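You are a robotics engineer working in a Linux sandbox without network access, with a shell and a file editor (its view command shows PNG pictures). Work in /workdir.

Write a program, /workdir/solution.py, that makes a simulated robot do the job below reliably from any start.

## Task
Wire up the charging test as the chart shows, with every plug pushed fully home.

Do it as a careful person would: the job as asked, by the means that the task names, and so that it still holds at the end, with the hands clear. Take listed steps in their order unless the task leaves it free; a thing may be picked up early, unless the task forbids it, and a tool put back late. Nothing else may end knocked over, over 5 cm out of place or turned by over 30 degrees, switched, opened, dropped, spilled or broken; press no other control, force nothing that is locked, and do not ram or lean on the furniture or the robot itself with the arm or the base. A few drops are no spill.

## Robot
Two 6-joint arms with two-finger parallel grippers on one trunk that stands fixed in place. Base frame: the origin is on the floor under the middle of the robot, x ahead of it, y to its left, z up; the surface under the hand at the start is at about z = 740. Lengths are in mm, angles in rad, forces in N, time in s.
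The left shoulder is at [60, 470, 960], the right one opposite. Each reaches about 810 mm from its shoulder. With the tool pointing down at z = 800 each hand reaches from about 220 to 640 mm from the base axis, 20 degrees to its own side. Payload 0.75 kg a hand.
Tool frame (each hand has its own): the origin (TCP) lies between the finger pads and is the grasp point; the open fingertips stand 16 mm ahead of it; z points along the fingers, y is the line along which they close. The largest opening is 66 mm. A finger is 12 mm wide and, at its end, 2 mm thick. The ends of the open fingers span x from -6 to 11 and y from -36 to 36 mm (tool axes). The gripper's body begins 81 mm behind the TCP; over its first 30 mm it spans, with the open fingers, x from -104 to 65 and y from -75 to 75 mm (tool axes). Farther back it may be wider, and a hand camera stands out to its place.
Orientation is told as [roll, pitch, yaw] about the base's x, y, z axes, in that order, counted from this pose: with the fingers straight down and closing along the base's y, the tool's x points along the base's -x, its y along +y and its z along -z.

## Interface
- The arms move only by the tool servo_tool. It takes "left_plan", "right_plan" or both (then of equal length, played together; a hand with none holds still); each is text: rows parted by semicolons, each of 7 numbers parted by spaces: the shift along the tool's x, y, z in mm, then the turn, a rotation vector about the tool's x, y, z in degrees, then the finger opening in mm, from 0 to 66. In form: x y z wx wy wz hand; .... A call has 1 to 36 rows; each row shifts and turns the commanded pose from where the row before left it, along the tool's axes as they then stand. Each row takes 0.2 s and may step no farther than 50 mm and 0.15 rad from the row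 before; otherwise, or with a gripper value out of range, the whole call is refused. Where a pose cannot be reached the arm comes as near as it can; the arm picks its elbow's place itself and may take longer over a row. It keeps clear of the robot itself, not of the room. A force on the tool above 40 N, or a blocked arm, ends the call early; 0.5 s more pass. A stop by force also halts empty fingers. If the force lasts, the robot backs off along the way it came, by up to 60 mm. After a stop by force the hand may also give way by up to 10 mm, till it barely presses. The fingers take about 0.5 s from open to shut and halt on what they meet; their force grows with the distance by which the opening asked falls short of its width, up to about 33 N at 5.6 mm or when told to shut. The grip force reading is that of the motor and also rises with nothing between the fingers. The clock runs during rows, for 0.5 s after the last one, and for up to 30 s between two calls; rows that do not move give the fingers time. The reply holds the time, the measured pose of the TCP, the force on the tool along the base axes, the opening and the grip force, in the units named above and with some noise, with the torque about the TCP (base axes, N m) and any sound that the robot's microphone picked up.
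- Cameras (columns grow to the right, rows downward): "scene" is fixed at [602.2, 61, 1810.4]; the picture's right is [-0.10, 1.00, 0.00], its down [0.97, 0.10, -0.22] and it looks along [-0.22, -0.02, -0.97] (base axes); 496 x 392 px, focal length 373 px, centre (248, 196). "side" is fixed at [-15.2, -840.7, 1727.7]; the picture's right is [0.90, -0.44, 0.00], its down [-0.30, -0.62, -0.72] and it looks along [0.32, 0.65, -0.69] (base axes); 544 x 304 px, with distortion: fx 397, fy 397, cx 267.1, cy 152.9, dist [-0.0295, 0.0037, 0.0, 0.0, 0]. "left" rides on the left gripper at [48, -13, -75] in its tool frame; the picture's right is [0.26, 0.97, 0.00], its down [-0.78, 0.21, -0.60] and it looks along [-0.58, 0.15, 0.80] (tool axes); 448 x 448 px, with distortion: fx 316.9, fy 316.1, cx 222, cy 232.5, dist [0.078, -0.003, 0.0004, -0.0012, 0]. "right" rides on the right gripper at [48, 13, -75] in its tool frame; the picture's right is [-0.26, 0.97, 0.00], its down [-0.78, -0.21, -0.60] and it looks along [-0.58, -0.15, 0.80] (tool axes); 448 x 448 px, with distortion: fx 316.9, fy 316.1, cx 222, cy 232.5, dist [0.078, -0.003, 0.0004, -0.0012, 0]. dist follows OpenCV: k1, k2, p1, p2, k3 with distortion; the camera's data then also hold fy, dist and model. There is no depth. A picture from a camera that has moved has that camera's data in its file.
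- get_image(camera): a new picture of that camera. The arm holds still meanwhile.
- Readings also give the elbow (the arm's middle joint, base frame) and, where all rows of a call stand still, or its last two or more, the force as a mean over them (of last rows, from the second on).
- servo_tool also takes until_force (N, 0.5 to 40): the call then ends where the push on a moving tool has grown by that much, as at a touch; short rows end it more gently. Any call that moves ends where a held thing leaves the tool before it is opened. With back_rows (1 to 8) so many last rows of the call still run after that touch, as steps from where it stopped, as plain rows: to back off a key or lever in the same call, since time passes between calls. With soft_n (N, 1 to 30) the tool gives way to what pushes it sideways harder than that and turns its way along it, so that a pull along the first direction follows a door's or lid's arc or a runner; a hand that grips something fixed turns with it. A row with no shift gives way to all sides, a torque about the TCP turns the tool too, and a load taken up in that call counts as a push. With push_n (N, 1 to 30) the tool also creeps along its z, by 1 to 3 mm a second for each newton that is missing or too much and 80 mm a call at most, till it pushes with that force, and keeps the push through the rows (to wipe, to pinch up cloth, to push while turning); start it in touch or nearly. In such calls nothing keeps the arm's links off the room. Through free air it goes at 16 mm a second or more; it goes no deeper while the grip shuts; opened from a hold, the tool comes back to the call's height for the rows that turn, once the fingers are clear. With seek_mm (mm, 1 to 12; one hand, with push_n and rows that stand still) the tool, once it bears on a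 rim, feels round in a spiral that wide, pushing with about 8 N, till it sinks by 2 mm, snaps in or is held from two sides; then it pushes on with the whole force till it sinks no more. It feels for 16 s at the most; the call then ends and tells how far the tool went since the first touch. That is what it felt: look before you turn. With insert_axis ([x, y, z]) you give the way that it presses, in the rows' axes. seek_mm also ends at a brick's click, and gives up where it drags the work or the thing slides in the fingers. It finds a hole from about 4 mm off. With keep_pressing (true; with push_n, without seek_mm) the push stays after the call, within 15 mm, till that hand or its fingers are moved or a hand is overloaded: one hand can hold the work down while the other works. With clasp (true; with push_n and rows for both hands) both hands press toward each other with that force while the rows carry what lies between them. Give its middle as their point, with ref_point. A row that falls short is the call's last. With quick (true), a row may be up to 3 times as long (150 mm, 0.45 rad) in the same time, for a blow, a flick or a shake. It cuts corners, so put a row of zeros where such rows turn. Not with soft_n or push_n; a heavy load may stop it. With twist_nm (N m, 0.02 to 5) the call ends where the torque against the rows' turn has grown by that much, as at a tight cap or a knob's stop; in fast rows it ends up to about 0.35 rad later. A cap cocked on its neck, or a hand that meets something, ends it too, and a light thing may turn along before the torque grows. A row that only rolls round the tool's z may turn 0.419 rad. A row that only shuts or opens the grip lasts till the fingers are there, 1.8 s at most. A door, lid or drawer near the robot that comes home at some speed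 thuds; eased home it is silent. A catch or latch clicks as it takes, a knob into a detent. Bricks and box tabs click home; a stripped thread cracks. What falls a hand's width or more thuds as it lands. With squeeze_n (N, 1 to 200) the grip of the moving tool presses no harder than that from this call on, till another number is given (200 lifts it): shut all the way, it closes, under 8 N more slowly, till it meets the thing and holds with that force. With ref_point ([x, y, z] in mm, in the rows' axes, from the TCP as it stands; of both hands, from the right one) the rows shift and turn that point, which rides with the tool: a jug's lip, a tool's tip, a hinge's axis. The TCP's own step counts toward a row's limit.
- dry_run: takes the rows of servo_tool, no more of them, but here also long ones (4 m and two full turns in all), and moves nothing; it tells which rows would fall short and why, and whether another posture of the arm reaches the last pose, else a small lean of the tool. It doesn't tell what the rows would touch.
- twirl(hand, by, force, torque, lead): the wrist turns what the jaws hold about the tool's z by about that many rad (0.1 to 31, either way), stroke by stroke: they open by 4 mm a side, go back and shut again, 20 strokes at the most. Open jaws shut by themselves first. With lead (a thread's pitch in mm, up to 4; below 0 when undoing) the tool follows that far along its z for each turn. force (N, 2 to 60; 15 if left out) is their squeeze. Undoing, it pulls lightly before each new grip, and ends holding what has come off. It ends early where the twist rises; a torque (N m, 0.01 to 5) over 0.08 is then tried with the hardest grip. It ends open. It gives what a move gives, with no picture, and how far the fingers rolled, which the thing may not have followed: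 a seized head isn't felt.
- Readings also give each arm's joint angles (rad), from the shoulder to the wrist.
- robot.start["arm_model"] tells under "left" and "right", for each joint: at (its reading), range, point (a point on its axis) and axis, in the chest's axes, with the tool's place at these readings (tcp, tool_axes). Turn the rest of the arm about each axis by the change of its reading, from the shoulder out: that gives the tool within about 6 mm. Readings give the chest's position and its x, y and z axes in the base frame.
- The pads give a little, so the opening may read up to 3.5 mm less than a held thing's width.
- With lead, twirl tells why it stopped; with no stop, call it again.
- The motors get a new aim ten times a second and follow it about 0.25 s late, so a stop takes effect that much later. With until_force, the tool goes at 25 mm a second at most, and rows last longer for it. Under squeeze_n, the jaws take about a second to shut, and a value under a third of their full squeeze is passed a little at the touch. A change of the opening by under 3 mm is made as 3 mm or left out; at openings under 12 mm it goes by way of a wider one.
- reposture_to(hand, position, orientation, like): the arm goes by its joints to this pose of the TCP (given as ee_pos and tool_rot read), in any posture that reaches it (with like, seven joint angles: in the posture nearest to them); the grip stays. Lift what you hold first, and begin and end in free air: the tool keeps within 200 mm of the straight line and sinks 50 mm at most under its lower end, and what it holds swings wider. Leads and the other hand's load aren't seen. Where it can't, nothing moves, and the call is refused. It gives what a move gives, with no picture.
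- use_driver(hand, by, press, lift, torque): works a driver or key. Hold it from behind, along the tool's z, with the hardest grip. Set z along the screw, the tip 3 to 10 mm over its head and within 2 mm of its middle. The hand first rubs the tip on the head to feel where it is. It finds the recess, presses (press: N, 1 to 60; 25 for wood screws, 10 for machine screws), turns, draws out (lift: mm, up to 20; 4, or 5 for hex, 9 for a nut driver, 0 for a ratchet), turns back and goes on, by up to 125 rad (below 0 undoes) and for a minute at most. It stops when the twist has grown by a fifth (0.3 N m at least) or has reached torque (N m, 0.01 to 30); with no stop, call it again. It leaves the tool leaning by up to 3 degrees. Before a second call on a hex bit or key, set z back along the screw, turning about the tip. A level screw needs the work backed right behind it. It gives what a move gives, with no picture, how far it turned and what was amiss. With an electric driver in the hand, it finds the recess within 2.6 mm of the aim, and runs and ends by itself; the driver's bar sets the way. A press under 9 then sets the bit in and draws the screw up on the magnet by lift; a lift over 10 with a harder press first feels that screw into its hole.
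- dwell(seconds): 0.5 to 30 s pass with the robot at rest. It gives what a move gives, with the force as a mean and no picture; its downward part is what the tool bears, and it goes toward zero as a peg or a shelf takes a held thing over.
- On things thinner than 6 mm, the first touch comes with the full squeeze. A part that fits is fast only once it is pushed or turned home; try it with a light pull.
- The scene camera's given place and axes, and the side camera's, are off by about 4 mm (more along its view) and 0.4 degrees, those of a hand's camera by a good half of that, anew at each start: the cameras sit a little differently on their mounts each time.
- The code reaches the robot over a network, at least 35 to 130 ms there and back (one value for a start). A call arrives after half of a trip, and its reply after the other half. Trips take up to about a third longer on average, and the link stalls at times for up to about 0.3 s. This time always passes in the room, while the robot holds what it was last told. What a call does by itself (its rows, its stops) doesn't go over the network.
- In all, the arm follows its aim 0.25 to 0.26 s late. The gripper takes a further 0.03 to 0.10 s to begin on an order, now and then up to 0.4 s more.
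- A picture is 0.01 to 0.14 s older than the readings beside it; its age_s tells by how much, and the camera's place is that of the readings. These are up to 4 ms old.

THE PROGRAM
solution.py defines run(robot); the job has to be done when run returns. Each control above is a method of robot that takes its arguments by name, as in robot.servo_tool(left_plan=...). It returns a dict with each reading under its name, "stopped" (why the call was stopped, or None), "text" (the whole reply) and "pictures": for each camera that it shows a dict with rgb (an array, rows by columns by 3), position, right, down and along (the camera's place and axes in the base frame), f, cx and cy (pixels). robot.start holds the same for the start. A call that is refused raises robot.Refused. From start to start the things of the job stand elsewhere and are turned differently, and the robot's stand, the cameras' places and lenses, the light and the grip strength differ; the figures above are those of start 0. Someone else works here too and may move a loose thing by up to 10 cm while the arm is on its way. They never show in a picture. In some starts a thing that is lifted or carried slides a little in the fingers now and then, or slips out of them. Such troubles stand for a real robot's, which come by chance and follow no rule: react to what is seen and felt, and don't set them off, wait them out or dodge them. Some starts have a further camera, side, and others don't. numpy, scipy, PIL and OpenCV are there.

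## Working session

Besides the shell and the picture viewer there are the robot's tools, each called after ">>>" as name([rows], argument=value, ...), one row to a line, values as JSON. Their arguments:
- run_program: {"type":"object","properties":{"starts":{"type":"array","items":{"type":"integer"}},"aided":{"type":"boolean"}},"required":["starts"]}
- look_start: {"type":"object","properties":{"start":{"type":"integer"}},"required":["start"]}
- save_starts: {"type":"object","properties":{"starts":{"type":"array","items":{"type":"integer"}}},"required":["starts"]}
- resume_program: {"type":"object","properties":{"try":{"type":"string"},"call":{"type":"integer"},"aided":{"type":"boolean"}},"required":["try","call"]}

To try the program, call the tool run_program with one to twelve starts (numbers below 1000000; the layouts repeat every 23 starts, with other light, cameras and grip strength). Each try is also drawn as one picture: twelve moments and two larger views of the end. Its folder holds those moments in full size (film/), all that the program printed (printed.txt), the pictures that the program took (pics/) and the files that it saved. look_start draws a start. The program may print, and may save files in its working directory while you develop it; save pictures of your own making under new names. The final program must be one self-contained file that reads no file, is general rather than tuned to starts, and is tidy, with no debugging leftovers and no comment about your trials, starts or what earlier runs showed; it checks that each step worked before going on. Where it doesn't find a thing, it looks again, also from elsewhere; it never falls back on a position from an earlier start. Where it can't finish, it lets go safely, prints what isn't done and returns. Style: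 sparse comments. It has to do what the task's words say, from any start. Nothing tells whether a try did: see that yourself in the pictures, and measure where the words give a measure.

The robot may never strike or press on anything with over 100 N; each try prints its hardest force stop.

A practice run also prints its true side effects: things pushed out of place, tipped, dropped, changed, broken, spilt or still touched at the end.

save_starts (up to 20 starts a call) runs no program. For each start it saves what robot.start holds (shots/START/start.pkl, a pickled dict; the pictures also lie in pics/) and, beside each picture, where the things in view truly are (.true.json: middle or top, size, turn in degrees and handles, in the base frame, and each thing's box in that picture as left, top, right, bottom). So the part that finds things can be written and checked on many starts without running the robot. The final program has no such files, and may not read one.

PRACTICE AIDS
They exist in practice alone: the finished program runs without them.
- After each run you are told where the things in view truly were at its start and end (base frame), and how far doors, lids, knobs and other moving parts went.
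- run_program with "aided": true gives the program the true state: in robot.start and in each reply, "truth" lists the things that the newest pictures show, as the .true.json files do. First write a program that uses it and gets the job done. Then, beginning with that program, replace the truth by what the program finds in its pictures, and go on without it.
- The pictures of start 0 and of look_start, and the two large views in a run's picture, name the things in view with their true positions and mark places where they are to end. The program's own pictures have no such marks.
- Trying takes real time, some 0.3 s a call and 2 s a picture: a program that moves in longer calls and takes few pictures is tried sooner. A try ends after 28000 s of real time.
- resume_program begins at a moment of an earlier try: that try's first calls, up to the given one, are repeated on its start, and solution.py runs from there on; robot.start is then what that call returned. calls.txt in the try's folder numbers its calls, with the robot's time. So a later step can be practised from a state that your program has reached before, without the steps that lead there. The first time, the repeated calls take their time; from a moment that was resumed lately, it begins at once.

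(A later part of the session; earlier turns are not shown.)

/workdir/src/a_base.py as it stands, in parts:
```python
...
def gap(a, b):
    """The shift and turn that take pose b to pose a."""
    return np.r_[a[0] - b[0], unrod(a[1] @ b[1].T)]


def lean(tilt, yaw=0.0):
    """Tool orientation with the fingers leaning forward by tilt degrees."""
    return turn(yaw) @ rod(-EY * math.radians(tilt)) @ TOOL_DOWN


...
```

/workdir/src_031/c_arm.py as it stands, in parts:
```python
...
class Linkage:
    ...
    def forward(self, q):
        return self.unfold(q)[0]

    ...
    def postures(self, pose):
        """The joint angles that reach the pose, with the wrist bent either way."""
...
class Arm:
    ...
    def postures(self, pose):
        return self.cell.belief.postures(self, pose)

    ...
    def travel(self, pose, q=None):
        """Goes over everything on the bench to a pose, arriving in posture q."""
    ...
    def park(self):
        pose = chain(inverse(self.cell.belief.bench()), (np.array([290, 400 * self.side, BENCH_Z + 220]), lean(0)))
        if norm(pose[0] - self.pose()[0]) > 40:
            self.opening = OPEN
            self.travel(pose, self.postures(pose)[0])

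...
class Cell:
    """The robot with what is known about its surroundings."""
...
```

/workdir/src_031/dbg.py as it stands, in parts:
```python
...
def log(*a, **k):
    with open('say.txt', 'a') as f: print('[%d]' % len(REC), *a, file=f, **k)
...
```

```bash
cd /workdir && cat src/d_find.py
```

```text
# ---------------------------------------------------------------- finding things

def find_row(view, floor):
    """How well the coloured devices match a picture, and the bench's place (x, y, z, yaw) in the base frame."""
    cell, (red, green, blue) = 4.0, np.moveaxis(view.soft, 2, 0)
    red, blue = (c / np.median(c / (green + 1)) for c in (red, blue))
    tints = {"red": red - 2 * green + np.minimum(blue, green), "green": green - np.maximum(red, blue),
             "yellow": np.minimum(red, green) - blue - np.abs(red - green), "blue": blue - 0.5 * (red + green)}
    level = np.maximum(np.maximum(red, green), blue) + 25
    xs, ys = np.arange(0, 1100, cell), np.arange(-1000, 1000, cell)
    uv = view.project(np.stack([*np.meshgrid(xs, ys, indexing="ij"), np.full((len(xs), len(ys)), floor + 45)], -1))
    maps = {k: np.clip(view.sample(uv, (t / level).astype(np.float32)) / 0.15 - 0.3, 0, 1) * view.shows(uv)
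            for k, t in tints.items()}
    tops = [(k, 74, y, 74, 36) for k, y in PHONES.items()] + [("blue", 42, -218, 42, 42)]
    best = (-np.inf, None)
    for yaw in np.radians(np.arange(-30, 31, 2.0)):
        local = np.stack(np.meshgrid(np.arange(-90, 91), np.arange(-110, 111), indexing="ij"), -1) * cell
        local, total = local @ turn(yaw)[:2, :2], 0
        for colour, x, y, a, b in tops:
            out = (np.abs(local - [x, y]) - [a, b]).max(-1)
            rim, around = (out < 0) & (out > -9), (out > 5) & (out < 18)
            kernel = (rim / rim.sum() - around / around.sum()).astype(np.float32)
            total = total + cv2.filter2D(maps[colour], -1, kernel, borderType=cv2.BORDER_CONSTANT) / len(tops)
        i, j = np.unravel_index(total.argmax(), total.shape)
        if total[i, j] > best[0]:
            best = float(total[i, j]), np.array([xs[i], ys[j], floor, yaw])
    return best


def sharpness(view, points):
    """Pixels per mm on the bench in the worst direction, less for a slanting look."""
    J = view.slopes(points)[..., :2]
    squares, area = (J * J).sum((-1, -2)) / 2, J[..., 0, 0] * J[..., 1, 1] - J[..., 0, 1] * J[..., 1, 0]
    least = np.sqrt(np.maximum(squares - np.sqrt(np.maximum(squares ** 2 - area ** 2, 0)), 0))
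    return least * unit(view.pose[0] - points)[..., 2] * view.shows(view.project(points))


def choose_stations(cell, height):
    """Few hand poses whose pictures together show the bench in front of the devices: (arm, pose, y in view)."""
    cells = np.array([[x, y, 0.0] for x in range(-290, 10, 20) for y in range(-480, 461, 20)] +
                     [[x, y + d, SOCKET_Z] for _, y, _ in SOCKETS.values() for x in (-35, -15, 5) for d in (-15, 0, 15)] * 2)
    options = []
    for arm in cell.arms.values():
        view = cell.frame(arm, View(cell.robot.start["pictures"][arm.name]))
        view.free = cv2.erode(view.free, np.ones((21, 21), np.uint8), borderValue=0)
        for x, y, tilt, yaw in itertools.product((-280, -220, -160, -100), range(-120, 481, 40), (-20, -8, 4, 16),
                                                 np.radians([0, -30, -60, -90])):
            pose = np.array([x, y * arm.side, height]), lean(tilt, yaw * arm.side)
            if arm.links.room(arm.postures(pose)[0]) > 0.2:
                view.pose = chain(pose, cell.belief.mount(arm))
                options.append((arm, pose, np.sqrt(np.clip((sharpness(view, cells) - 0.35) / 0.45, 0, 1))))
    gains, chosen = np.array([option[2] for option in options]), []

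    def best(others):
        return int(np.maximum(gains, gains[others].max(0, initial=0)).sum(1).argmax())

    while len(chosen) < 10 and gains[chosen].max(0, initial=0).mean() < 0.99:
        chosen.append(best(chosen))
        for i in 2 * list(range(len(chosen))):
            chosen[i] = best(chosen[:i] + chosen[i + 1:])
    log("stations", len(options), [(options[i][0].name, options[i][1][0]) for i in chosen], gains[chosen].max(0).mean())  #D
    stations = [(*options[i][:2], cells[gains[i] > 0.9, 1].mean()) for i in chosen]
    return sorted(stations, key=lambda s: (s[0].name, s[1][0][1] * s[0].side))


class Layer:
    """One picture laid flat on the bench, a cell per mm: how orange, how dark and how sharply seen."""
    CORNER, EXTENT = np.array([-360.0, -560.0]), (400, 1120)

    def __init__(self, view, solids):
        cells = np.dstack([np.moveaxis(np.indices(self.EXTENT), 0, -1) + self.CORNER, np.full(self.EXTENT, 3.0)])
        uv, coarse, self.view = view.project(cells), cells[2::4, 2::4], view
        behind = hidden(coarse.reshape(-1, 3), view.pose[0], solids + [[-3] * 3, [3] * 3]) | within(coarse.reshape(-1, 3), solids, 3)
        maps = np.dstack([sharpness(view, coarse), behind.reshape(coarse.shape[:2])])
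        sharp, behind = np.moveaxis(cv2.resize(maps, self.EXTENT[::-1]), 2, 0)
        seen = view.shows(uv) & (behind < 0.5)
        self.quality = cv2.GaussianBlur(sharp, (0, 0), 6).astype(np.float32) * seen
        flat = view.sample(uv, view.soft)
        bare = flat[seen & (cells[..., 0] > -250)]
        white = np.median(bare, 0) + 1 if len(bare) else np.ones(3, np.float32)
        view.soft, flat = view.soft * white.mean() / white, flat * white.mean() / white
        grey = np.where(seen, flat.max(2), 0)
        around = cv2.morphologyEx(grey, cv2.MORPH_CLOSE, np.ones((25, 25), np.uint8))
        self.orange = np.clip(orange(flat) / (flat[..., 0] + 20) / 0.28 - 0.2, 0, 1) * seen
        off_bench = np.clip(3 - 4 * around / white.mean(), 0, 0.6)
        self.dark = np.clip((around - grey) / (around + white.mean()) / 0.25 - 0.3, off_bench, 1) * seen * (1 - self.orange)
        self.flat = flat  #D

    @classmethod
    def index(cls, points):
        i = np.clip((points[..., :2] - cls.CORNER).round().astype(int), 0, np.array(cls.EXTENT) - 1)
        return i[..., 0], i[..., 1]

    def behind(self, points):
        """The cells that lie behind these points as the camera sees them."""
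        eye = self.view.pose[0]
        return self.index(points + (points - eye) * (points[..., 2:] - 3) / (eye[2] - points[..., 2:]))

    def strangers(self, plug):
        """A map that is 1 where something other than this plug and its cord shows, 0 where nothing does, else NaN."""
        own = np.zeros(self.EXTENT, np.uint8)
        body, cord = (np.array(self.behind(points), np.int32).T[:, ::-1].copy()
                      for points in (plug_corners(plug.kind, plug.pose, 1.2), plug.cord[:45]))
        cv2.fillConvexPoly(own, cv2.convexHull(body), 1)
        cv2.polylines(own, [cord], False, 1, 7)
        cv2.polylines(own, [cord[:4]], False, 1, 10)
        nose = self.behind(placed(np.array([plug.half * EX, (plug.half + plug.nose) * EX]), plug.pose))
        cv2.polylines(own, [np.array(nose, np.int32).T[:, ::-1].copy()], False, 1, round(2 * plug.half[1]))
        shows = np.maximum(self.orange * (1 if plug.kind == "round" else 1 - own), (self.dark - 0.33) * (1 - own))
        shows = cv2.dilate((shows > 0.3).astype(np.float32), np.ones((3, 3), np.uint8))
        return np.where((self.quality < 0.3) | (own > shows), np.nan, shows)


class Plug:
    def __init__(self, kind, pose, score=1.0, socket=None):
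        self.kind, self.pose, self.score, self.socket = kind, pose, score, socket
        self.cord = self.mate = None
        self.half, _, self.nose = PLUGS[kind]

    def tail(self):
        return self.pose[0] - self.pose[1][:, 0] * self.half[0]

    def upright(self):
        return self.kind == "round" or abs(self.pose[1][2, 2]) > 0.7

    def level(self):
        return self.pose[0], turn(heading(self.pose[1]))

    def across(self):
        return 2 * self.half[1 if self.upright() else 2]

    def widest(self):
        """What the fingers may find between them; the black plug can stand on an edge."""
        return 2 * np.abs(self.level()[1][:, 1] @ self.pose[1]) @ self.half if self.kind == "round" else self.across()

    def near(self, other):
        alike = (self.kind == "round") == (other.kind == "round")
        return alike and norm(self.pose[0] - other.pose[0]) < 8 and self.pose[1][:, 0] @ other.pose[1][:, 0] > 0.8

    def solid(self):
        return np.array([self.pose[0] - self.half, self.pose[0] + self.half])

    def curl(self):
        """The angle by which the cord turns to the left on its way from this plug."""
        dx, dy, _ = np.diff(self.cord, axis=0).T
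        return wrap(np.diff(np.arctan2(dy, dx))).sum()


def contrast(view, kind, pose):
    """How well a plug's outline parts its colour from the surroundings, from 0 to 1."""
    uv, normals = view.edges(*plug_outline(view, kind, pose))
    ok, size = view.shows(uv), view.focal[0] / norm(pose[0] - view.pose[0])
    if ok.mean() < 0.4:
        return 0.0
    inner, outer, far = (view.sample((uv + normals * d)[None, ok], view.soft)[0]
                         for d in (0.8 + 0.5 * size, -0.8 - 0.5 * size, -2 - 3 * size))
    if kind == "round":
        core = view.sample(view.project(placed(np.mgrid[-13:13:3, -2:3:2, 0:1].reshape(3, -1).T, pose))[None], view.soft)[0]
        filled = np.clip(4 - 5 * np.percentile(core.mean(1), 80) / np.percentile(far.mean(1) + 1, 70), 0, 1)
        step = np.minimum((outer.mean(1) - inner.mean(1)) / (0.45 * np.median(far) + 5), filled)
    else:
        step = (orange(inner) / (inner[:, 0] + 20) - np.maximum(orange(outer) / (outer[:, 0] + 20), 0)) / 0.22
    return float(np.clip(step, 0, 1).mean())


def identify(view, kind, place, yaw, slack, search):
    """The plug of a kind that best explains the picture at a place, lying flat or as its cord may have tipped it."""
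    found, R = [], np.kron(np.eye(2), turn(yaw))
    doubt = R @ np.diag(spread([slack, slack, 0.6], [2, 0.8, 8]) ** 2) @ R.T
    for tipped in [0 * EX, 45 * EX, -17 * EY] if kind == "round" else [0 * EX, 90 * EX]:
        rest = turn(yaw) @ rod(np.radians(tipped))
        pose = np.r_[place[:2], np.abs(rest[2]) @ PLUGS[kind][0]], rest
        pose, _, share = fit_plug(view, kind, pose, doubt, (5, 4, 3, 2, 2) if search else (3, 2, 2), search)
        score = contrast(view, kind, pose) * (1 - 0.1 * tipped.any())
        found.append((score + share * (kind == "round"), Plug(kind, pose, score)))
    return max(found, key=lambda option: option[0])[1]


def cheapest_pairs(costs, count, missing):
    """The cheapest choice of count pairs (row, column) in which no index occurs twice."""
    @functools.lru_cache(None)
    def solve(free, left):
        if not left or len(free) < 2:
            return missing * left, ()
        options = [solve(free[1:], left)]
        for j in free[1:]:
            pair = min((free[0], j), (j, free[0]), key=lambda p: costs[p])
            if costs[pair] < missing:
                total, rest = solve(tuple(k for k in free[1:] if k != j), left - 1)
                options.append((total + costs[pair], (pair, *rest)))
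        return min(options)

    return solve(tuple(range(len(costs))), count)


class Survey:
    """The loose plugs on the bench and the cords between them, from pictures taken above it."""
    LENGTH, STEP = 296.0, 3.0

    def __init__(self, layers):
        self.layers, self.quality = layers, np.array([layer.quality for layer in layers])
        self.colours = {False: np.array([layer.orange for layer in layers]), True: np.array([layer.dark for layer in layers])}
        best = self.quality.argmax(0)[None]
        self.mosaic = {black: np.take_along_axis(maps, best, 0)[0] for black, maps in self.colours.items()}
        self.clutter = np.maximum(*self.mosaic.values())

    def blobs(self, black):
        """Places and headings of things shaped like a plug with a cord at one end."""
        grid = np.moveaxis(np.indices((81, 81)), 0, -1) - 40.0
        best, yaws = np.zeros((2, *Layer.EXTENT), np.float32)
        for side, yaw in itertools.product((8,) if black else (11, 8), np.radians(np.arange(0, 360, 10))):
            x, y = np.moveaxis(grid @ turn(yaw)[:2, :2], 2, 0)
            y = np.abs(y)
            zones = [(1.0, (np.abs(x) < 13) & (y < side - 4)), (-0.6, (np.abs(x) < 13) & (y > side) & (y < side + 4)),
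                     (0.15, (x < -17) & (x > -30) & (y < 1.5)), (-0.25, (x < -18) & (x > -26) & (y > 5) & (y < 9)),
                     (-0.3 - 0.35 * black, (x > 17 + 10 * black) & (x < 23 + 17 * black) & (y < 4))]
            score = cv2.filter2D(self.mosaic[black], -1, sum(w * z / z.sum() for w, z in zones).astype(np.float32))
            yaws[score > best], best = yaw, np.maximum(best, score)
        best[:, Layer.index(EY * BENCH_EDGE)[1]:] = 0
        best[:Layer.index(EX * BENCH_FRONT)[0] * black] = best[Layer.index(0 * EX)[0]:] = 0
        peaks = np.argwhere((best > 0.55) & (best == cv2.dilate(best, np.ones((17, 17), np.uint8))))
        peaks = sorted(map(tuple, peaks), key=lambda p: -best[p])[:18]
        return [(p + Layer.CORNER, float(yaws[p])) for p in peaks]

    def candidates(self, kinds, closer):
        """For each thing that may be a plug, what it would be as either end of a lead; closer looks overrule."""
        found, black = [], "round" in kinds
        for place, yaw in self.blobs(black):
            cells = Layer.index(place + oval(0, 0, 16, 16))
            best, *others = sorted(self.layers, key=lambda layer: -layer.quality[cells].min() - layer.quality[cells].mean())
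            ends = [identify(best.view, kind, place, yaw, 2 + 2 * black, 6 * black) for kind in kinds[black:]]
            if black and ends[0].score > 0.45 and others and others[0].quality[cells].min() > 0.35:
                again = identify(others[0].view, "round", ends[0].pose[0], heading(ends[0].pose[1]), 3, 4)
                ends[0].score = min(ends[0].score, again.score + 0.3)
            ends *= 1 + black
            if max(end.score for end in ends) > 0.45 and all(norm(ends[0].pose[0] - other[0].pose[0]) > 9 for other in found):
                found.append([next((seen for was, seen in closer if was.kind == end.kind and was.near(end)), end) for end in ends])
            log("   candidate", place, round(math.degrees(yaw)), [(round(p.score, 2), p.upright()) for p in ends])  #D
        return found

    def cord_at(self, points, z, black):
        """How much the pictures speak for a cord at these places and this height."""
        eyes = np.array([layer.view.pose[0] for layer in self.layers])[:, None]
        flat = points + (points - eyes[..., :2]) * (z - 3) / (eyes[..., 2:] - z)
        cells = np.arange(len(eyes))[:, None], *Layer.index(flat)
        weight = self.quality[cells] ** 8
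        return ((self.colours[black][cells] * weight).sum(0) + 0.6e-5) / (weight.sum(0) + 1e-5)

    def trace(self, plug, ends):
        """The best smooth cord of the right length from a plug to each of the ends: its cost and its points."""
        bends = np.radians([-24, -16, -10, -5, 0, 5, 10, 16, 24])
        place, way, cost = plug.tail()[None, :2], np.array([heading(plug.pose[1]) + math.pi]), np.zeros(1)
        rise, trail, best = plug.pose[0][2] - 4, [], []
        for length in np.arange(self.STEP, self.LENGTH + 40, self.STEP):
            z = 3 + rise * math.cos(min(length / 130, 1) * math.pi / 2) ** 2
            way = (way[:, None] + bends).ravel()
            place = np.repeat(place, len(bends), 0) + self.STEP * np.c_[np.cos(way), np.sin(way)]
            cost = (cost[:, None] + 5 * bends ** 2).ravel()
            order = np.argsort(cost)
            cell = np.c_[place / 1.5, way / 0.17][order].round().astype(int) @ [1000000, 1000, 1]
            keep = order[np.unique(cell, return_index=True)[1]]
            cost[keep] += 2 * (1 - self.cord_at(place[keep], z, plug.kind == "round")) ** 2
            keep = keep[np.argsort(cost[keep])[:1500]]
            keep = keep[cost[keep] < cost[keep[0]] + 16]
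            place, way, cost = place[keep], way[keep], cost[keep]
            trail.append((place, z, keep // len(bends)))
            short = (length - self.LENGTH + 0.25 * rise) / (8 if plug.socket else 4)
            if len(trail) == 45:
                best = [(min(50 + cost[0], 70), len(trail), 0)] * len(ends)
            for i, end in enumerate(ends if length > 200 else ()):
                total = cost + (norm(place - end.tail()[:2]) / 2.5) ** 2 + (wrap(way - heading(end.pose[1])) / 0.3) ** 2
                best[i] = min(best[i], (total.min() + 8 * math.log(1 + short ** 2 / 8), len(trail), total.argmin()))
        cords = []
        for _, count, i in best:
            points = []
            for places, z, parents in trail[count - 1::-1]:
                points.append([*places[i], z])
                i = parents[i]
            cords.append(np.array([plug.tail(), *points[::-1]]))
        return [option[0] for option in best], cords

    def leads(self, kinds, count, seated, memory):
        """Pairs the plugs up by their cords and by what is remembered; gives (end, end, margin) for each lead.

        A plug whose other end is not found gets a stand-in of score 0 where its cord is lost.
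        """
        ends = [[plug if plug.kind == kind else None for kind in kinds] for plug in seated] + self.candidates(kinds, memory.closer)
        plugs = [max(filter(None, options), key=lambda plug: plug.score) for options in ends]
        traces = [self.trace(plug, plugs) for plug in plugs]
        cords = np.array([trace[0] for trace in traces]).reshape(len(plugs), len(plugs))
        cords[:, :len(seated)] = cords[:len(seated)].T - 40
        cords[:len(seated)] = cords[:, :len(seated)].T
        costs, doubts = np.full(cords.shape, np.inf), memory.doubts(plugs)
        for i, j in itertools.permutations(range(len(ends)), 2):
            a, b = ends[i][0], ends[j][1]
            if a and b and not (a.socket and b.socket) and norm(a.tail() - b.tail()) < self.LENGTH:
                costs[i, j] = (cords[i, j] + cords[j, i]) / 2 + 30 * (2 - a.score - b.score) + doubts[i, j]
        total, chosen = cheapest_pairs(costs, count, 75)
        leads = []
        for i, j in chosen:
            others, a, b = costs.copy(), ends[i][0], ends[j][1]
            others[i, j] = others[j, i] = np.inf
            a.cord, b.cord = traces[i][1][j], traces[j][1][i]
            a.mate, b.mate = b, a
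            for end in (a, b):
                if end.socket and len(end.cord) > 60:
                    end.mate.cord = end.cord[::-1]
            leads.append((a, b, cheapest_pairs(others, count, 75)[0] - total))
            log("  lead", *[(p.socket or p.pose[0][:2].round(), round(math.degrees(heading(p.pose[1]))), round(p.score, 2)) for p in (a, b)], "cost %.0f margin %.0f" % (costs[i, j], leads[-1][2]))  #D
        singles = [i for i, plug in enumerate(plugs) if i not in itertools.chain(*chosen) and plug.score > 0.6]
        for i in sorted(singles, key=lambda i: -plugs[i].score)[:max(count - len(leads), sum(i < len(seated) for i in singles))]:
            plug, first = plugs[i], plugs[i] is ends[i][0]
            plug.cord, plug.mate = traces[i][1][i], Plug(kinds[first], (traces[i][1][i][-1], np.eye(3)), 0.0)
            plug.mate.cord, plug.mate.mate = plug.cord[::-1], plug
            leads.append((plug, plug.mate, 0) if first else (plug.mate, plug, 0))
            log("  single", plug.kind, plug.socket or plug.pose[0][:2].round(), round(plug.score, 2))  #D
        sketch(self, leads)  #D
        return leads

    def litter(self, plug, hoisted):
        """A map of the area in square mm of other plugs and cords near each cell, once this plug is taken away."""
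        clutter, lines = self.clutter.copy(), [(plug.cord[:None if hoisted else 30], 7)]
        lines += [(np.array([end.tail(), 2 * end.pose[0] - end.tail()]), 19) for end in (plug, plug.mate)[:1 + hoisted]]
        for line, width in lines:
            cv2.polylines(clutter, [np.array(Layer.index(line), np.int32).T[:, ::-1].copy()], False, 0, width)
        return cv2.GaussianBlur(clutter, (0, 0), 20) * 2 * math.pi * 20 ** 2


class Memory:
    """What earlier surveys, closer looks and the robot's own moves tell about the leads."""

    def __init__(self):
        self.leads, self.closer, self.laid = [], [], {}

    def keep(self, found):
        sure = [(a, b) for a, b, margin in found if margin > 8]
        self.leads = sure + [old for old in self.leads if not any(a.near(b) for a in old for b in itertools.chain(*sure))]

    def doubts(self, plugs):
        """What speaks against each two of these plugs being the ends of one lead."""
        doubts = np.zeros((len(plugs), len(plugs)))
        for old in self.leads:
            places = [np.array([plug.near(end) for plug in plugs]) for end in old]
            if all(map(any, places)):
                doubts += np.array([0, 10, -8])[sum(place | place[:, None] for place in places)]
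        for (i, first), (j, other) in itertools.permutations(enumerate(plugs), 2):
            if first.socket in self.laid:
                doubts[[i, j], [j, i]] -= 20 * math.exp(-(norm(other.pose[0] - self.laid[first.socket]) / 35) ** 2)
        return doubts


class Surroundings:
    """The space near a plug that other plugs and cords may take up: what no picture shows to be empty."""

    def __init__(self, survey, plug, seated):
        points = np.mgrid[-130:131:2, -130:131:2, 2:56:2].reshape(3, -1).T + at_height(plug.pose, 0)[0]
        aloft = sum((norm(points - other.tail()) < 170 for other in seated), np.zeros(len(points)))
        points = points[(points[:, 0] < -3) & ((points[:, 2] < 11) | (aloft > 0))]
        shown = np.zeros(len(points), bool)
        for layer in sorted(survey.layers, key=lambda layer: -layer.quality[Layer.index(plug.pose[0])]):
            state = layer.strangers(plug)[layer.behind(points)]
            points, shown = points[state != 0], (shown | (state == 1))[state != 0]
        stub = np.mgrid[-45:31:2, -2:3:2, -4:3:2].reshape(3, -1).T
        self.points = np.vstack([points[shown], *(other.tail() + stub for other in seated)])
        self.weights = 0.025 + 0.04 * ((self.points[:, 0] > -75) & (self.points[:, 2] > 15))

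    def in_jaws(self, tool, width, opening):
        """About how many mm of cord the fingers would meet as they come in along their axis and shut."""
        x, y, z = placed(self.points, inverse(tool)).T
        depth, y = PINCH[2] - z, np.abs(y)
        swept = (depth > -2) & (depth < 55) & (np.abs(x - PINCH[0] + 0.085 * depth) < 6 + 0.29 * depth)
        return self.weights @ (swept & (y < opening / 2 + 2.5 + 0.435 * depth) & ((y > width / 2 - 2) | (depth < 8)))

    def over(self, plug, pose):
        """About how many mm of cord lie over a plug that is to be lifted from this pose."""
        x, y, z = placed(self.points, inverse(pose)).T
        return self.weights @ ((x > -plug.half[0] - 8) & (x < plug.half[0] + plug.nose + 3) & (np.abs(y) < plug.half[1] + 3) & (z > 0))
```

```bash
cd /workdir && cat q28.py q6.py; cat src/dbg.py; cat mk.sh st.sh sh.sh; ls runs | tail -20; ls runs/031_start59 runs/031_start59/film
```

```text
import pickle,sys,numpy as np
import solution as S
np.set_printoptions(linewidth=200,precision=2,suppress=True)
run,a,b=sys.argv[1].split(':')
L=pickle.load(open('runs/%s/log.pkl'%run,'rb'))
lk={h:S.Linkage(L[0]['arm_model'][h],np.array(L[0]['chest position'])) for h in S.HANDS}
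for i in range(int(a),int(b)+1):
    r=L[i]
    if r['tool'] not in('servo_tool','reposture_to'): print(i,r['tool']); continue
    h=r['args'].get('hand') or ('left' if 'left_plan' in r['args'] else 'right')
    aim,q,_=r['aim'][h]
    P=lk[h].forward(aim)
    body=S.placed(S.BODY,lk[h].forward(q))
    print(i,r['tool'][:5],h[0],'aim',P[0].round(1),'at',np.array(r[h+'_ee_pos']),'dq',(aim-q).round(3),'q',q,'F',r[h+'_contact_force'],'bodyx %.0f z %.0f'%(body[:,0].min(),body[:,2].min()), [l for l in r['text'].split('\n') if not l.startswith(('left','right','chest','clock','taken','stops so'))] or '')
from off import *
import sys
ims=[]
for spec in sys.argv[1:]:
    run,*calls=spec.split(':');R=Rep(run)
    for i in map(int,calls):
        quiet();job=job_at(R,i);t0=time.time()
        S.log=lambda *a,**k:print('   ',*a) if not str(a[0]).startswith(('   cand','  lead')) else None
        print(run,i,sorted(job.cell.seated))
        if os.environ.get('F'):
            for l in S.CHART: job.failures[l]=int(os.environ['F'])
        try:
            m=job.choose();way=m.way;plug=way.grasp.plug
            print('    PICK',m.socket,m.home,'%.1f'%m.cost,way.arm.name,plug.kind,plug.pose[0],way.grasp.how,'mess %.1f cost %.1f'%(way.grasp.mess,way.cost),'out',way.out[0]-plug.pose[0],'goal',way.goal[0],round(S.heading(way.goal[1]),1),m.landing and (m.landing.plug.pose[0],round(np.degrees(S.heading(m.landing.plug.pose[1])))),[p[0].round() for p in m.via])
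            im=job.survey.im.copy();f=lambda P:((np.array(P)[:,:2]-S.Layer.CORNER)[:,::-1]).astype(np.int32)
            cv2.polylines(im,[f([plug.pose[0],*[p[0] for p in m.via],way.goal[0]])],False,(0,0,255),1)
            if m.landing: mark(im,m.landing.plug)
            im=np.ascontiguousarray(im[::-1,::-1][10:350,90:1030]);im=cv2.resize(im,None,fx=.8,fy=.8,interpolation=cv2.INTER_AREA);cv2.putText(im,'%s %d'%(run[-7:],i),(3,16),0,.55,(0,0,255),2);ims.append(im)
        except S.Trouble as t: print('    TROUBLE',t)
        print('    time %.1f'%(time.time()-t0))
if ims: sheet(ims,2,'v/a.jpg')


import pickle, time, os
np.set_printoptions(linewidth=220, suppress=True, precision=2)
REC = []
def log(*a, **k):
    with open('say.txt', 'a') as f: print('[%d]' % len(REC), *a, file=f, **k)
def record(cell, tool, arguments, reply):
    r = dict(reply); r['tool'] = tool; r['args'] = arguments; r['x'] = cell.belief.x.copy()
    r['aim'] = {h: (a.aim.copy(), a.q.copy(), np.array(a.friction(a.q)[0]-a.q+np.outer([-1,1],a.friction(a.q)[1]))) for h, a in cell.arms.items()}
    r['mount'] = {h: a.mount for h, a in cell.arms.items()}; r['width'] = {h: a.width for h, a in cell.arms.items()}; r['doubt'] = cell.belief.doubt.copy() if r['pictures'] else None
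    r['seated'] = set(cell.seated); REC.append(r)
    odd = [l for l in reply['text'].split('\n') if not l.startswith(('left', 'right', 'chest', 'clock', 'taken', 'stops so'))]
    if odd or reply['stopped']: log('REPLY', reply['stopped'], odd)
def show(d): return d*[1,1,1,57.3,57.3,57.3]
def sketch(sv, leads):
    if not hasattr(sv,'im'):
        b=sv.quality.argmax(0)
        sv.im=(np.take_along_axis(np.array([l.flat for l in sv.layers]),b[None,...,None],0)[0]*(sv.quality.max(0)>0)[...,None]).clip(0,255).astype(np.uint8)[...,::-1].copy()
    im=sv.im
    line=lambda c,closed,col:cv2.polylines(im,[((c-Layer.CORNER)[:,::-1]*16).astype(np.int32)],closed,col,1,cv2.LINE_AA,4)
    for lead,col in zip(leads,[(255,0,0),(0,150,0),(255,0,255),(0,0,0)]):
        if lead[0].kind=='round': col=(255,255,0)
        for q in lead[:2]:
            c=np.array([[1,1],[1,-1],[-1,-1],[-1,1]])*q.half[:2];line(np.r_[c[:1],[[q.half[0]+q.nose,0]],c[1:]]@q.level()[1][:2,:2].T+q.pose[0][:2],True,col)
        line(lead[0].cord[:,:2],False,col)
    sv.picture=im[::-1,::-1]
    if REC: cv2.imwrite('s_%04d_survey.jpg'%len(REC),sv.picture,[1,88])
def snap(view, name, points=None, scale=2):
    im = cv2.resize(view.rgb[..., ::-1], None, fx=scale, fy=scale, interpolation=cv2.INTER_CUBIC)
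    for k, P in enumerate(points or []):
        if len(P):
            for u in view.project(np.array(P)).clip(-999,999): cv2.circle(im, tuple(int(v) for v in ((u + .5) * scale - .5) * 16), 12, [(255, 0, 255), (0, 255, 0), (255, 255, 0), (0, 0, 255)][k % 4], -1, cv2.LINE_AA, 4)
    cv2.imwrite('s_%04d_%s.jpg' % (len(REC), name), im[::-1, ::-1], [1, 88])
_run = run
def run(robot):
    try: _run(robot)
    except Exception:
        import traceback; log(traceback.format_exc()); raise
    finally:
        pickle.dump([robot.start] + REC, open('log.pkl', 'wb'))
#!/bin/bash
cd /workdir; cat $(for f in "$@"; do echo src/$f*.py; done) src/dbg.py > solution.py; python3 -c "import solution"
#!/bin/bash
# st.sh run : compact status per start
for d in /workdir/runs/$1*; do echo "== $(basename $d)"; grep "SEATED\|UNPLUG\|TROUBLE\|STAGE\|REVISIT\|REPRESS\|REFUSED\|RECALIBRATE\|Error\|pop\|REPLY [^N]\|PHONE" $d/say.txt | sed 's/ phone//;s/REPLY None//;s/REPLY stopped.*/STOP/;s/\(REFUSED .\).*/\1/;s/\(STAGE\).*/\1/;s/\(PHONE .\).*/\1/;s/SEATED /+/' | tr '\n' ' '; echo; echo "taps $(grep -c 'tap aim' $d/say.txt)"; done
#!/bin/bash
# sh.sh run start from to
awk -v a=$3 -v b=$4 -F'[][]' '$2+0>=a && $2+0<=b' runs/$1*_start$2/say.txt | sed 's/np.float64//g;s/array//g;s/  */ /g;s/\[ /[/g' | grep -v "${5:-candidate}" | cut -c1-${W:-170}
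029_start7
030_start12
030_start13
030_start14
030_start15
030_start18
030_start20
030_start21
030_start32
030_start39
030_start40
030_start45
031_start13
031_start20
031_start23
031_start26
031_start31
031_start34
031_start42
031_start59
runs/031_start59:
calls.txt
film
film.png
log.pkl
pics
printed.txt
s_0035_survey.jpg
s_0038_above.jpg
s_0042_at.jpg
s_0044_hand.jpg
s_0050_hand.jpg
s_0061_after.jpg
s_0067_survey.jpg
s_0069_above.jpg
s_0075_at.jpg
s_0077_hand.jpg
s_0082_hand.jpg
s_0096_after.jpg
s_0111_survey.jpg
s_0115_above.jpg
s_0119_at.jpg
s_0121_hand.jpg
s_0127_hand.jpg
s_0129_hand.jpg
s_0140_after.jpg
s_0148_survey.jpg
s_0150_above.jpg
s_0154_at.jpg
s_0156_hand.jpg
s_0161_hand.jpg
s_0163_hand.jpg
s_0172_after.jpg
s_0187_survey.jpg
s_0189_above.jpg
s_0221_survey.jpg
s_0224_above.jpg
s_0230_at.jpg
s_0232_hand.jpg
s_0238_hand.jpg
s_0240_hand.jpg
s_0251_after.jpg
s_0263_survey.jpg
s_0266_above.jpg
s_0272_at.jpg
s_0274_hand.jpg
s_0299_survey.jpg
s_0302_above.jpg
s_0307_at.jpg
s_0309_hand.jpg
s_0314_hand.jpg
s_0316_hand.jpg
s_0325_after.jpg
s_0342_survey.jpg
s_0344_above.jpg
s_0367_survey.jpg
s_0370_above.jpg
s_0389_survey.jpg
s_0392_above.jpg
s_0419_survey.jpg
s_0423_above.jpg
s_0431_at.jpg
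s_0433_hand.jpg
s_0439_hand.jpg
s_0441_hand.jpg
s_0451_hand.jpg
s_0465_hand.jpg
s_0477_after.jpg
s_0486_survey.jpg
s_0489_above.jpg
s_0496_at.jpg
s_0498_hand.jpg
s_0503_hand.jpg
s_0505_hand.jpg
s_0513_hand.jpg
s_0524_after.jpg
s_0541_survey.jpg
s_0544_above.jpg
s_0567_survey.jpg
s_0570_above.jpg
s_0602_survey.jpg
s_0605_above.jpg
say.txt
solution.py

runs/031_start59/film:
00_0s.png
01_36s.png
02_86s.png
03_122s.png
04_172s.png
05_240s.png
06_340s.png
07_472s.png
08_651s.png
09_765s.png
10_899s.png
11_1012s.png
```

```bash
cd /workdir && python3 q28.py 031_start59:542:553 | cut -c1-260; python3 q28.py 031_start59:188:198 | cut -c1-260; grep -n "pick\|TROUBLE" runs/031_start59/say.txt | sed 's/np.float64//g;s/array//g;s/  */ /g' | cut -c1-230
```

```text
542 servo r aim [ 296.5 -396.4  962.3] at [ 295.7 -397.5  960.8] dq [-0.   -0.01  0.01  0.01 -0.01 -0.01] q [ 0.3  -0.32  2.24 -0.01  1.2   0.29] F [3.5, 0.3, 0.8] bodyx 228 z 1041 
543 servo l aim [263.9 214.9 783.3] at [264.6 215.4 813.6] dq [ 0.01  0.11 -0.   -0.14 -0.03  0.18] q [ 1.26  0.24  2.41 -1.2   0.67  2.32] F [1.9, -1.8, 2.8] bodyx 144 z 839 
544 get_image
545 servo l aim [287.6 212.6 764.4] at [283.8 214.8 793.8] dq [-0.01  0.12 -0.02 -0.15 -0.01  0.19] q [ 1.19  0.33  2.38 -1.32  0.63  2.4 ] F [-2.3, 2.4, 2.4] bodyx 163 z 819 
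546 servo l aim [287.5 212.6 764.2] at [284.  214.2 793.2] dq [-0.01  0.11 -0.02 -0.14 -0.01  0.18] q [ 1.19  0.33  2.38 -1.32  0.63  2.41] F [-1.6, 3.8, 2.4] bodyx 163 z 818 
547 servo l aim [287.5 212.6 764.2] at [284.1 214.1 793.3] dq [-0.01  0.11 -0.02 -0.14 -0.01  0.18] q [ 1.19  0.33  2.38 -1.32  0.63  2.41] F [-2.7, 2.5, 2.9] bodyx 163 z 818 
548 servo l aim [296.  213.2 756.8] at [293. 215. 786.] dq [-0.    0.11 -0.02 -0.13 -0.01  0.17] q [ 1.16  0.36  2.37 -1.38  0.61  2.44] F [-2.4, 2.4, 3.5] bodyx 172 z 811 
549 servo l aim [295.8 213.1 756.8] at [293.1 214.8 785.8] dq [-0.    0.11 -0.02 -0.13 -0.01  0.17] q [ 1.16  0.36  2.37 -1.38  0.61  2.44] F [-1.8, 2.0, 2.5] bodyx 172 z 811 
550 servo l aim [295.8 213.  756.8] at [293.2 214.8 785.8] dq [-0.    0.11 -0.02 -0.13 -0.01  0.17] q [ 1.16  0.36  2.37 -1.38  0.61  2.44] F [-1.3, 2.2, 2.7] bodyx 172 z 811 
551 servo l aim [293.5 211.1 754.3] at [294.8 212.2 784.8] dq [ 0.01  0.11 -0.02 -0.12 -0.01  0.16] q [ 1.16  0.37  2.36 -1.41  0.61  2.47] F [0.3, -0.2, 3.2] bodyx 173 z 808 
552 servo l aim [293.5 211.2 753.6] at [294.5 212.2 783.5] dq [ 0.    0.11 -0.02 -0.12 -0.01  0.15] q [ 1.16  0.38  2.36 -1.41  0.61  2.47] F [0.4, -0.6, 2.1] bodyx 173 z 807 
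553 servo l aim [332.1 101.3 985. ] at [ 332.9  104.8 1008.9] dq [ 0.01 -0.01  0.09  0.   -0.1   0.  ] q [ 0.93  0.59  0.9   0.01  1.95 -0.17] F [-6.5, 8.8, -2.6] bodyx 253 z 1052 
188 servo l aim [270.3 109.4 784.3] at [271.2 111.6 811.2] dq [ 0.    0.07 -0.   -0.07 -0.04  0.1 ] q [ 1.33  0.45  2.02 -0.99  0.79  2.1 ] F [1.2, 0.1, 3.0] bodyx 151 z 836 
189 get_image
190 servo l aim [289.5 110.9 734.5] at [271.  111.3 809.7] dq [-0.05  0.22 -0.05 -0.18 -0.11  0.21] q [ 1.33  0.45  2.02 -1.    0.78  2.11] F [0.7, -0.3, 2.5] bodyx 151 z 834 
191 servo l aim [289.5 110.9 734.6] at [265.5 112.  809.8] dq [-0.06  0.23 -0.06 -0.18 -0.11  0.21] q [ 1.34  0.45  2.03 -0.99  0.78  2.11] F [-0.3, 1.4, 1.1] bodyx 146 z 834 
192 servo l aim [289.5 110.9 734.6] at [264.4 114.1 809. ] dq [-0.07  0.23 -0.06 -0.19 -0.11  0.21] q [ 1.34  0.45  2.03 -0.99  0.79  2.1 ] F [-1.9, 3.9, 2.1] bodyx 145 z 833 
193 servo l aim [297.3 111.8 726.7] at [270.8 114.8 805.7] dq [-0.07  0.24 -0.08 -0.2  -0.11  0.23] q [ 1.32  0.46  2.03 -1.    0.77  2.1 ] F [-1.2, 4.3, 1.6] bodyx 152 z 830 
194 servo l aim [297.3 111.8 726.8] at [269.5 114.9 806.2] dq [-0.07  0.24 -0.07 -0.21 -0.12  0.23] q [ 1.33  0.46  2.03 -1.    0.78  2.1 ] F [-0.8, 4.2, 3.2] bodyx 151 z 830 
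195 servo l aim [297.3 111.8 726.8] at [267.2 113.4 809.5] dq [-0.08  0.25 -0.08 -0.21 -0.12  0.22] q [ 1.33  0.45  2.03 -1.    0.78  2.1 ] F [-1.5, 2.1, 3.4] bodyx 148 z 834 
196 servo l aim [297.1 112.1 724.2] at [261.3 112.1 825.1] dq [-0.1   0.3  -0.08 -0.24 -0.15  0.27] q [ 1.35  0.4   2.03 -0.96  0.81  2.07] F [-0.7, 4.0, 2.6] bodyx 141 z 849 
197 servo l aim [297.1 112.1 724.2] at [269.5 112.  806.8] dq [-0.07  0.25 -0.07 -0.21 -0.12  0.24] q [ 1.33  0.46  2.02 -1.    0.77  2.1 ] F [-1.8, 3.7, 2.4] bodyx 150 z 831 
198 servo l aim [297.2 112.1 723.5] at [267.7 111.9 808. ] dq [-0.08  0.25 -0.07 -0.22 -0.12  0.24] q [ 1.33  0.45  2.02 -0.99  0.78  2.09] F [-1.8, 4.6, 3.0] bodyx 148 z 832 
46:[35] pick right round [ -73.31 -125.34 5.35] -13 (40, 0, -2, 7, 0) mess 0.0 cost 0.0 out [0. 0. 0.] [ 1.18 0.28 2.03 -0.92 0.9 2. ]
76:[67] pick right round [-113.97 -145.78 5.36] -31 (32, 0, -2, 7, 0) mess 0.0 cost 0.6 out [0. 0. 0.] [ 1.18 0.28 1.97 -0.64 1.06 2.07]
119:[111] pick right narrow [ -80.74 -409.86 3.82] 27 (48, 0, -2, 7, 0) mess 0.0 cost 1.7 out [0. 0. 0.] [-0.55 -0.24 2.83 -1.58 -0.7 0.75]
146:[148] pick right wide [-121.91 -204.1 4.21] 38 (15, 0, -2, 7, 0) mess 0.0 cost 5.0 out [0. 0. 0.] [ 0.73 -0.07 2.35 -0.04 0.58 0.09]
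191:[187] pick left narrow [-121.8 157.16 3.87] 1 (40, 0, -2, 7, 0) mess 0.0 cost 0.0 out [0. 0. 0.] [ 1.33 0.31 1.99 -0.88 0.88 1.93]
193:[198] TROUBLE the fingers did not come down around the plug
225:[221] pick right wide [-71.51 31.85 4.11] -9 (40, 0, -2, 7, 0) mess 0.0 cost 0.0 out [0. 0. 0.] [ 1.29 0.66 1.37 -0.78 1.13 1.79]
264:[263] pick right narrow [-117.26 -143.36 3.76] -45 (40, 1, -2, 4.5, 0) mess 0.1 cost 3.0 out [-26.69 8.45 2. ] [ 0.42 0.39 1.85 0.67 1.25 -2.29]
271:[274] TROUBLE the plug cannot be made out in the fingers
298:[299] pick right narrow [-116.79 -142.53 3.78] -45 (40, 0, 1, 7, 0) mess 2.3 cost 6.1 out [0. 0. 0.] [ 1.23 0.43 1.79 -0.65 1.3 2.3 ]
350:[342] pick left wide [-125.68 261.51 4.33] 1 (40, 0, -2, 7, 0) mess 0.0 cost 0.1 out [0. 0. 0.] [ 1.25 0.06 2.38 -1. 0.76 2.04]
352:[352] TROUBLE the fingers did not come down around the plug
384:[367] pick left narrow [-49.19 293.16 3.75] -3 (40, 0, -2, 7, 0) mess 0.0 cost 0.1 out [0. 0. 0.] [ 0.92 0.05 2.4 -1.18 0.52 1.87]
386:[370] TROUBLE the plug does not lie where it was seen
425:[389] pick left narrow [-121.88 157.08 3.71] 2 (40, 0, -2, 7, 0) mess 0.0 cost 0.0 out [0. 0. 0.] [ 1.33 0.32 1.98 -0.87 0.89 1.93]
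427:[401] TROUBLE the fingers did not come down around the plug
465:[419] pick left wide [-43.16 397.41 4.12] -4 (40, 0, -2, 7, 0) mess 0.0 cost 0.0 out [0. 0. 0.] [ 0.58 -0.15 2.64 1.68 -0.36 -1.26]
519:[486] pick left narrow [-111.16 -6.2 3.79] -27 (40, 0, 1, 7, 0) mess 0.0 cost 1.1 out [0. 0. 0.] [ 1.3 0.56 1.56 -0.79 0.67 1.37]
573:[541] pick left wide [-126.15 261.45 4.37] 1 (40, 0, -2, 7, 0) mess 0.0 cost 0.3 out [0. 0. 0.] [ 1.26 0.06 2.38 -1. 0.76 2.04]
575:[552] TROUBLE the fingers did not come down around the plug
601:[567] pick left wide [-125.71 261.72 4.2 ] 0 (40, 0, 4, 7, 0) mess 0.0 cost 1.1 out [0. 0. 0.] [ 1.23 0.06 2.38 -1.02 0.74 2.02]
603:[579] TROUBLE the fingers did not come down around the plug
640:[602] pick left wide [-125.88 261.73 4.21] 2 (40, 1, -2, 7, 0) mess 0.0 cost 1.2 out [0. 0. 0.] [ 0.54 0.58 1.51 0.41 1.62 -2.68]
642:[605] TROUBLE the plug does not lie where it was seen
```

View /workdir/runs/031_start59/film.png

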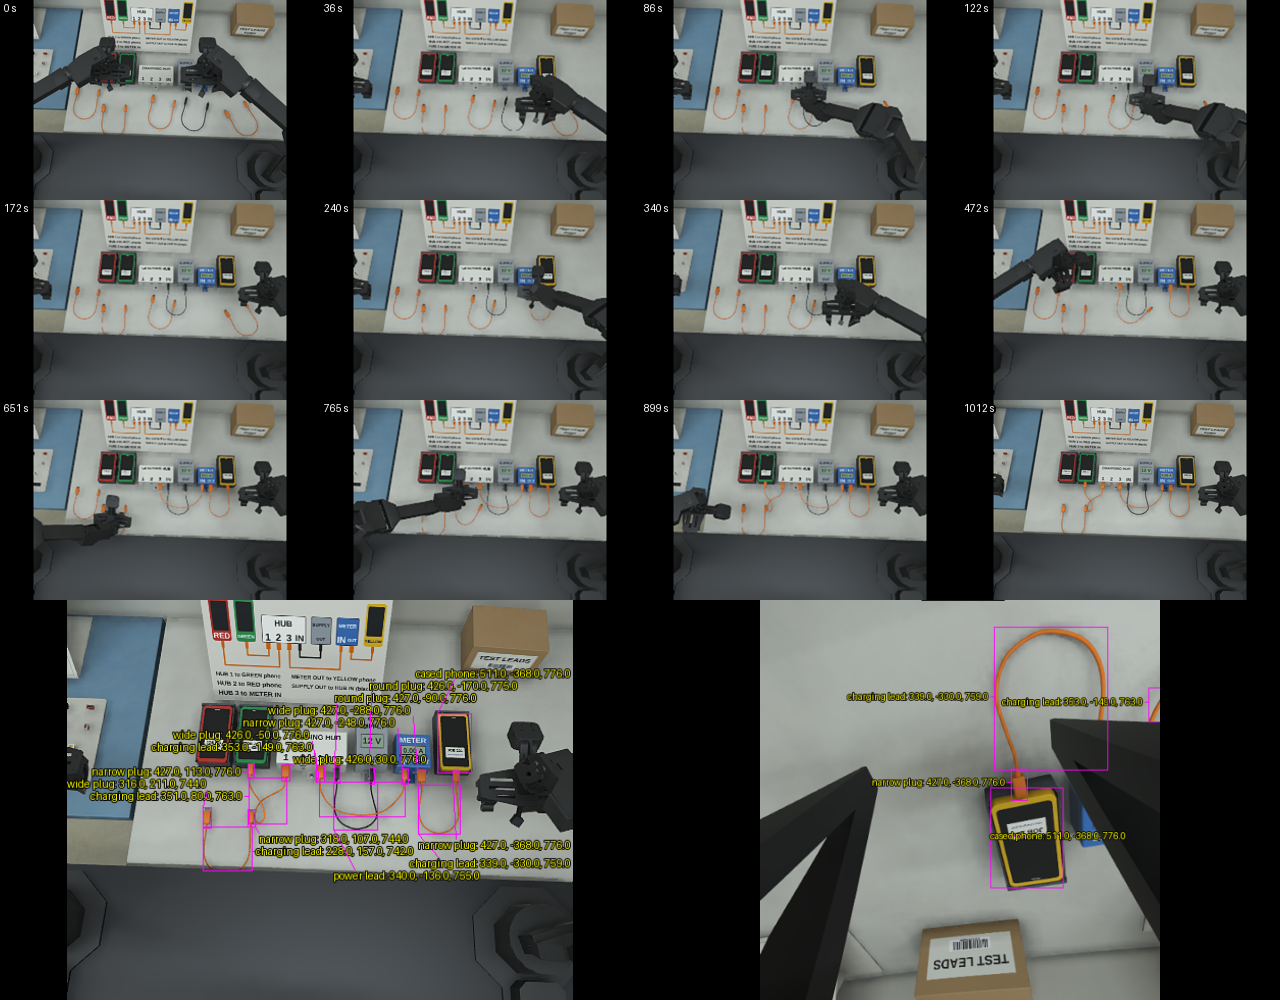

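```bash
cd /workdir && cat src/y4.py | head -40; sed -n 1,110p src/a_base.py; cat runs/031_start59/calls.txt | sed -n '186,192p;541,546p' | cut -c1-300
```

```text
def run(robot):
    job = Job(robot)
    cell = job.cell
    job.calibrate()
    job.look_around(240)
    found = job.find_leads(job.open_links())
    mode = MODES[round(cell.belief.x[0] / 50)]
    lead = min((l for l in found if l[0].kind == 'wide'), key=lambda l: abs(l[0].pose[0][1] - (100 if mode else -100)))
    plug, socket = ((lead[0], 'HUB 3'), (lead[0], 'HUB 2'), (lead[1], 'METER IN'))[mode]
    move = Planner(job, plug, socket).direct(90)
    job.link = LINKS[socket]
    job.pick(move.way)
    hold = job.hold
    hold.carry(move.via[0], step=25)
    hold.carry(move.via[1], step=15, rest=8)
    hold.carry(move.via[-1], step=20)
    facing = Hold.facing
    global AIMS
    AIMS = AIMS[:2]
    for err in (8, -8, 5, -5, 11, -11, 3, -3, 0):
        log('ERR', err)
        Hold.facing = lambda self, s, d, a=np.zeros(3): (facing(self, s, d, a)[0], facing(self, s, d, a)[1] @ rod(EX * math.radians(err)))
        snaps = cell.snaps
        try:
            hold.insert(socket)
            log('IN', cell.snaps - snaps, hold.arm.width)
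            hold.relax()
            hold.plug.socket, hold.pops = socket, cell.pops
            hold.pull()
        except Trouble as t:
            log('TROUBLE', t)
            if 'go in' not in str(t): break
    job.recover()

MODES = {11: 0, 10: 1, 9: 2}
"""Wires up the charging test with two soft arms, guided by the hand cameras.

Lengths are in mm. Poses are (position, rotation matrix) in the bench frame: the origin lies on the
bench top under the front faces of the devices, x points into the sockets, y to the left, z up.
"""
import collections
import functools
import itertools
import math

import cv2
import numpy as np
from scipy.spatial.transform import Rotation

HANDS = ("left", "right")
EX, EY, EZ = np.eye(3)
CORNERS = np.array(list(itertools.product((-1, 1), repeat=3)))
TOOL_DOWN = np.diag([-1.0, 1.0, -1.0])


class Trouble(Exception):
    """A step did not work and may be tried again."""


# ---------------------------------------------------------------- geometry

def rod(v):
    return cv2.Rodrigues(np.array(v, float))[0]


def unrod(R):
    return Rotation.from_matrix(R).as_rotvec()


def norm(v):
    return np.linalg.norm(v, axis=-1)


def unit(v):
    return v / np.maximum(norm(v), 1e-9)[..., None]


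def wrap(a):
    return (a + math.pi) % (2 * math.pi) - math.pi


def turn(yaw):
    return rod(EZ * yaw)


def heading(R):
    return math.atan2(R[1, 0], R[0, 0])


def nearest_rotation(M):
    u, _, v = np.linalg.svd(np.array(M, float))
    return u @ v


def chain(a, b):
    return a[0] + a[1] @ b[0], a[1] @ b[1]


def inverse(a):
    return -a[1].T @ a[0], a[1].T


def shifted(a, d):
    return a[0] + d, a[1]


def at_height(a, z):
    return np.r_[a[0][:2], z], a[1]


def backed(a, distance):
    return a[0] - a[1][:, 2] * distance, a[1]


def placed(points, a):
    return points @ a[1].T + a[0]


def rolled(a, angle):
    return a[0], a[1] @ rod(EX * angle)


def nudged(a, d):
    return a[0] + d[:3], rod(d[3:]) @ a[1]


def gap(a, b):
    """The shift and turn that take pose b to pose a."""
    return np.r_[a[0] - b[0], unrod(a[1] @ b[1].T)]


def lean(tilt, yaw=0.0):
    """Tool orientation with the fingers leaning forward by tilt degrees."""
    return turn(yaw) @ rod(-EY * math.radians(tilt)) @ TOOL_DOWN


def spread(mm, deg):
    return np.r_[np.broadcast_to(mm, 3), np.radians(np.broadcast_to(deg, 3))]


def pairs(*v):
    return np.array(v, float).reshape(-1, 2)


def oval(a, b, ra, rb, n=12, first=0, last=360):
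186 275.4 s servo_tool
187 275.4 s get_image
188 285.6 s servo_tool
189 285.6 s get_image
190 286.7 s servo_tool
191 287.7 s servo_tool
192 288.6 s servo_tool
541 863.6 s get_image
542 872.2 s servo_tool
543 875.0 s servo_tool
544 875.0 s get_image
545 876.5 s servo_tool
546 877.2 s servo_tool
```

```bash
cd /workdir && cat > src/y5.py <<'EOF'

def run(robot):
    cell = Cell(robot)
    arm = cell.arms['left']
    cell.arms['right'].park()
    pose = (np.array([330, 200, 200.]), lean(40))
    arm.travel(pose, arm.postures(pose)[0])
    def dry(poses):
        here, rows = arm.links.forward(arm.aim), []
        for goal in poses:
            d = gap(goal, here); R = here[1]
            rows.append([*(R.T @ d[:3]), *np.degrees(R.T @ d[3:]), 30]); here = goal
        plan = "; ".join(" ".join(f"{v:.3f}" for v in row) for row in rows)
        return robot.dry_run(left_plan=plan)
    for y in (110, 210):
      for tilt in (40, 24):
        for x in (230, 270, 290, 310):
            r = dry([(np.array([x, y, z]), lean(tilt)) for z in range(900, 739, -10)])
            log(y, tilt, x, r['text'])
EOF
./mk.sh a_ b_ c_ d_ e_ f_ y5
```

```text
(no output)
```

>>> run_program(starts=[13])

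```text
start 13: the program ran to its end; ended at 6 s after 18 calls; force stops 0; side effects: none; picture: runs/032_start13/film.png
truly, at the start (base frame, mm): charging lead middle [306.0, 300.0, 742.0]; wide plug middle [398.0, 346.0, 744.0], turned -94.0 degrees; narrow plug middle [391.0, 242.0, 744.0], turned -94.0 degrees; charging lead middle [228.0, 157.0, 742.0]; wide plug middle [316.0, 211.0, 744.0], turned -89.0 degrees; narrow plug middle [318.0, 107.0, 744.0], turned -89.0 degrees; charging lead middle [273.0, -55.0, 742.0]; wide plug middle [370.0, -19.0, 744.0], turned -101.0 degrees; narrow plug middle [351.0, -122.0, 744.0], turned -101.0 degrees; charging lead middle [256.0, -455.0, 742.0]; wide plug middle [309.0, -366.0, 744.0], turned -62.0 degrees; narrow plug middle [359.0, -458.0, 744.0], turned -62.0 degrees; power lead middle [269.0, -207.0, 742.0]; round plug middle [368.0, -177.0, 745.0], turned -103.0 degrees; round plug middle [345.0, -278.0, 745.0], turned -103.0 degrees; cased phone middle [511.0, 113.0, 776.0], turned -90.0 degrees
truly, at the end (base frame, mm): charging lead middle [306.0, 300.0, 742.0]; wide plug middle [398.0, 346.0, 744.0], turned -94.0 degrees; narrow plug middle [391.0, 242.0, 744.0], turned -94.0 degrees; charging lead middle [228.0, 157.0, 742.0]; wide plug middle [316.0, 211.0, 744.0], turned -89.0 degrees; narrow plug middle [318.0, 107.0, 744.0], turned -89.0 degrees; charging lead middle [273.0, -55.0, 742.0]; wide plug middle [370.0, -19.0, 744.0], turned -101.0 degrees; narrow plug middle [351.0, -122.0, 744.0], turned -101.0 degrees; charging lead middle [256.0, -455.0, 742.0]; wide plug middle [309.0, -366.0, 744.0], turned -62.0 degrees; narrow plug middle [359.0, -458.0, 744.0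], turned -62.0 degrees; power lead middle [269.0, -207.0, 742.0]; round plug middle [368.0, -177.0, 745.0], turned -103.0 degrees; round plug middle [345.0, -278.0, 745.0], turned -103.0 degrees; cased phone middle [511.0, 205.0, 776.0], turned -90.0 degrees
```

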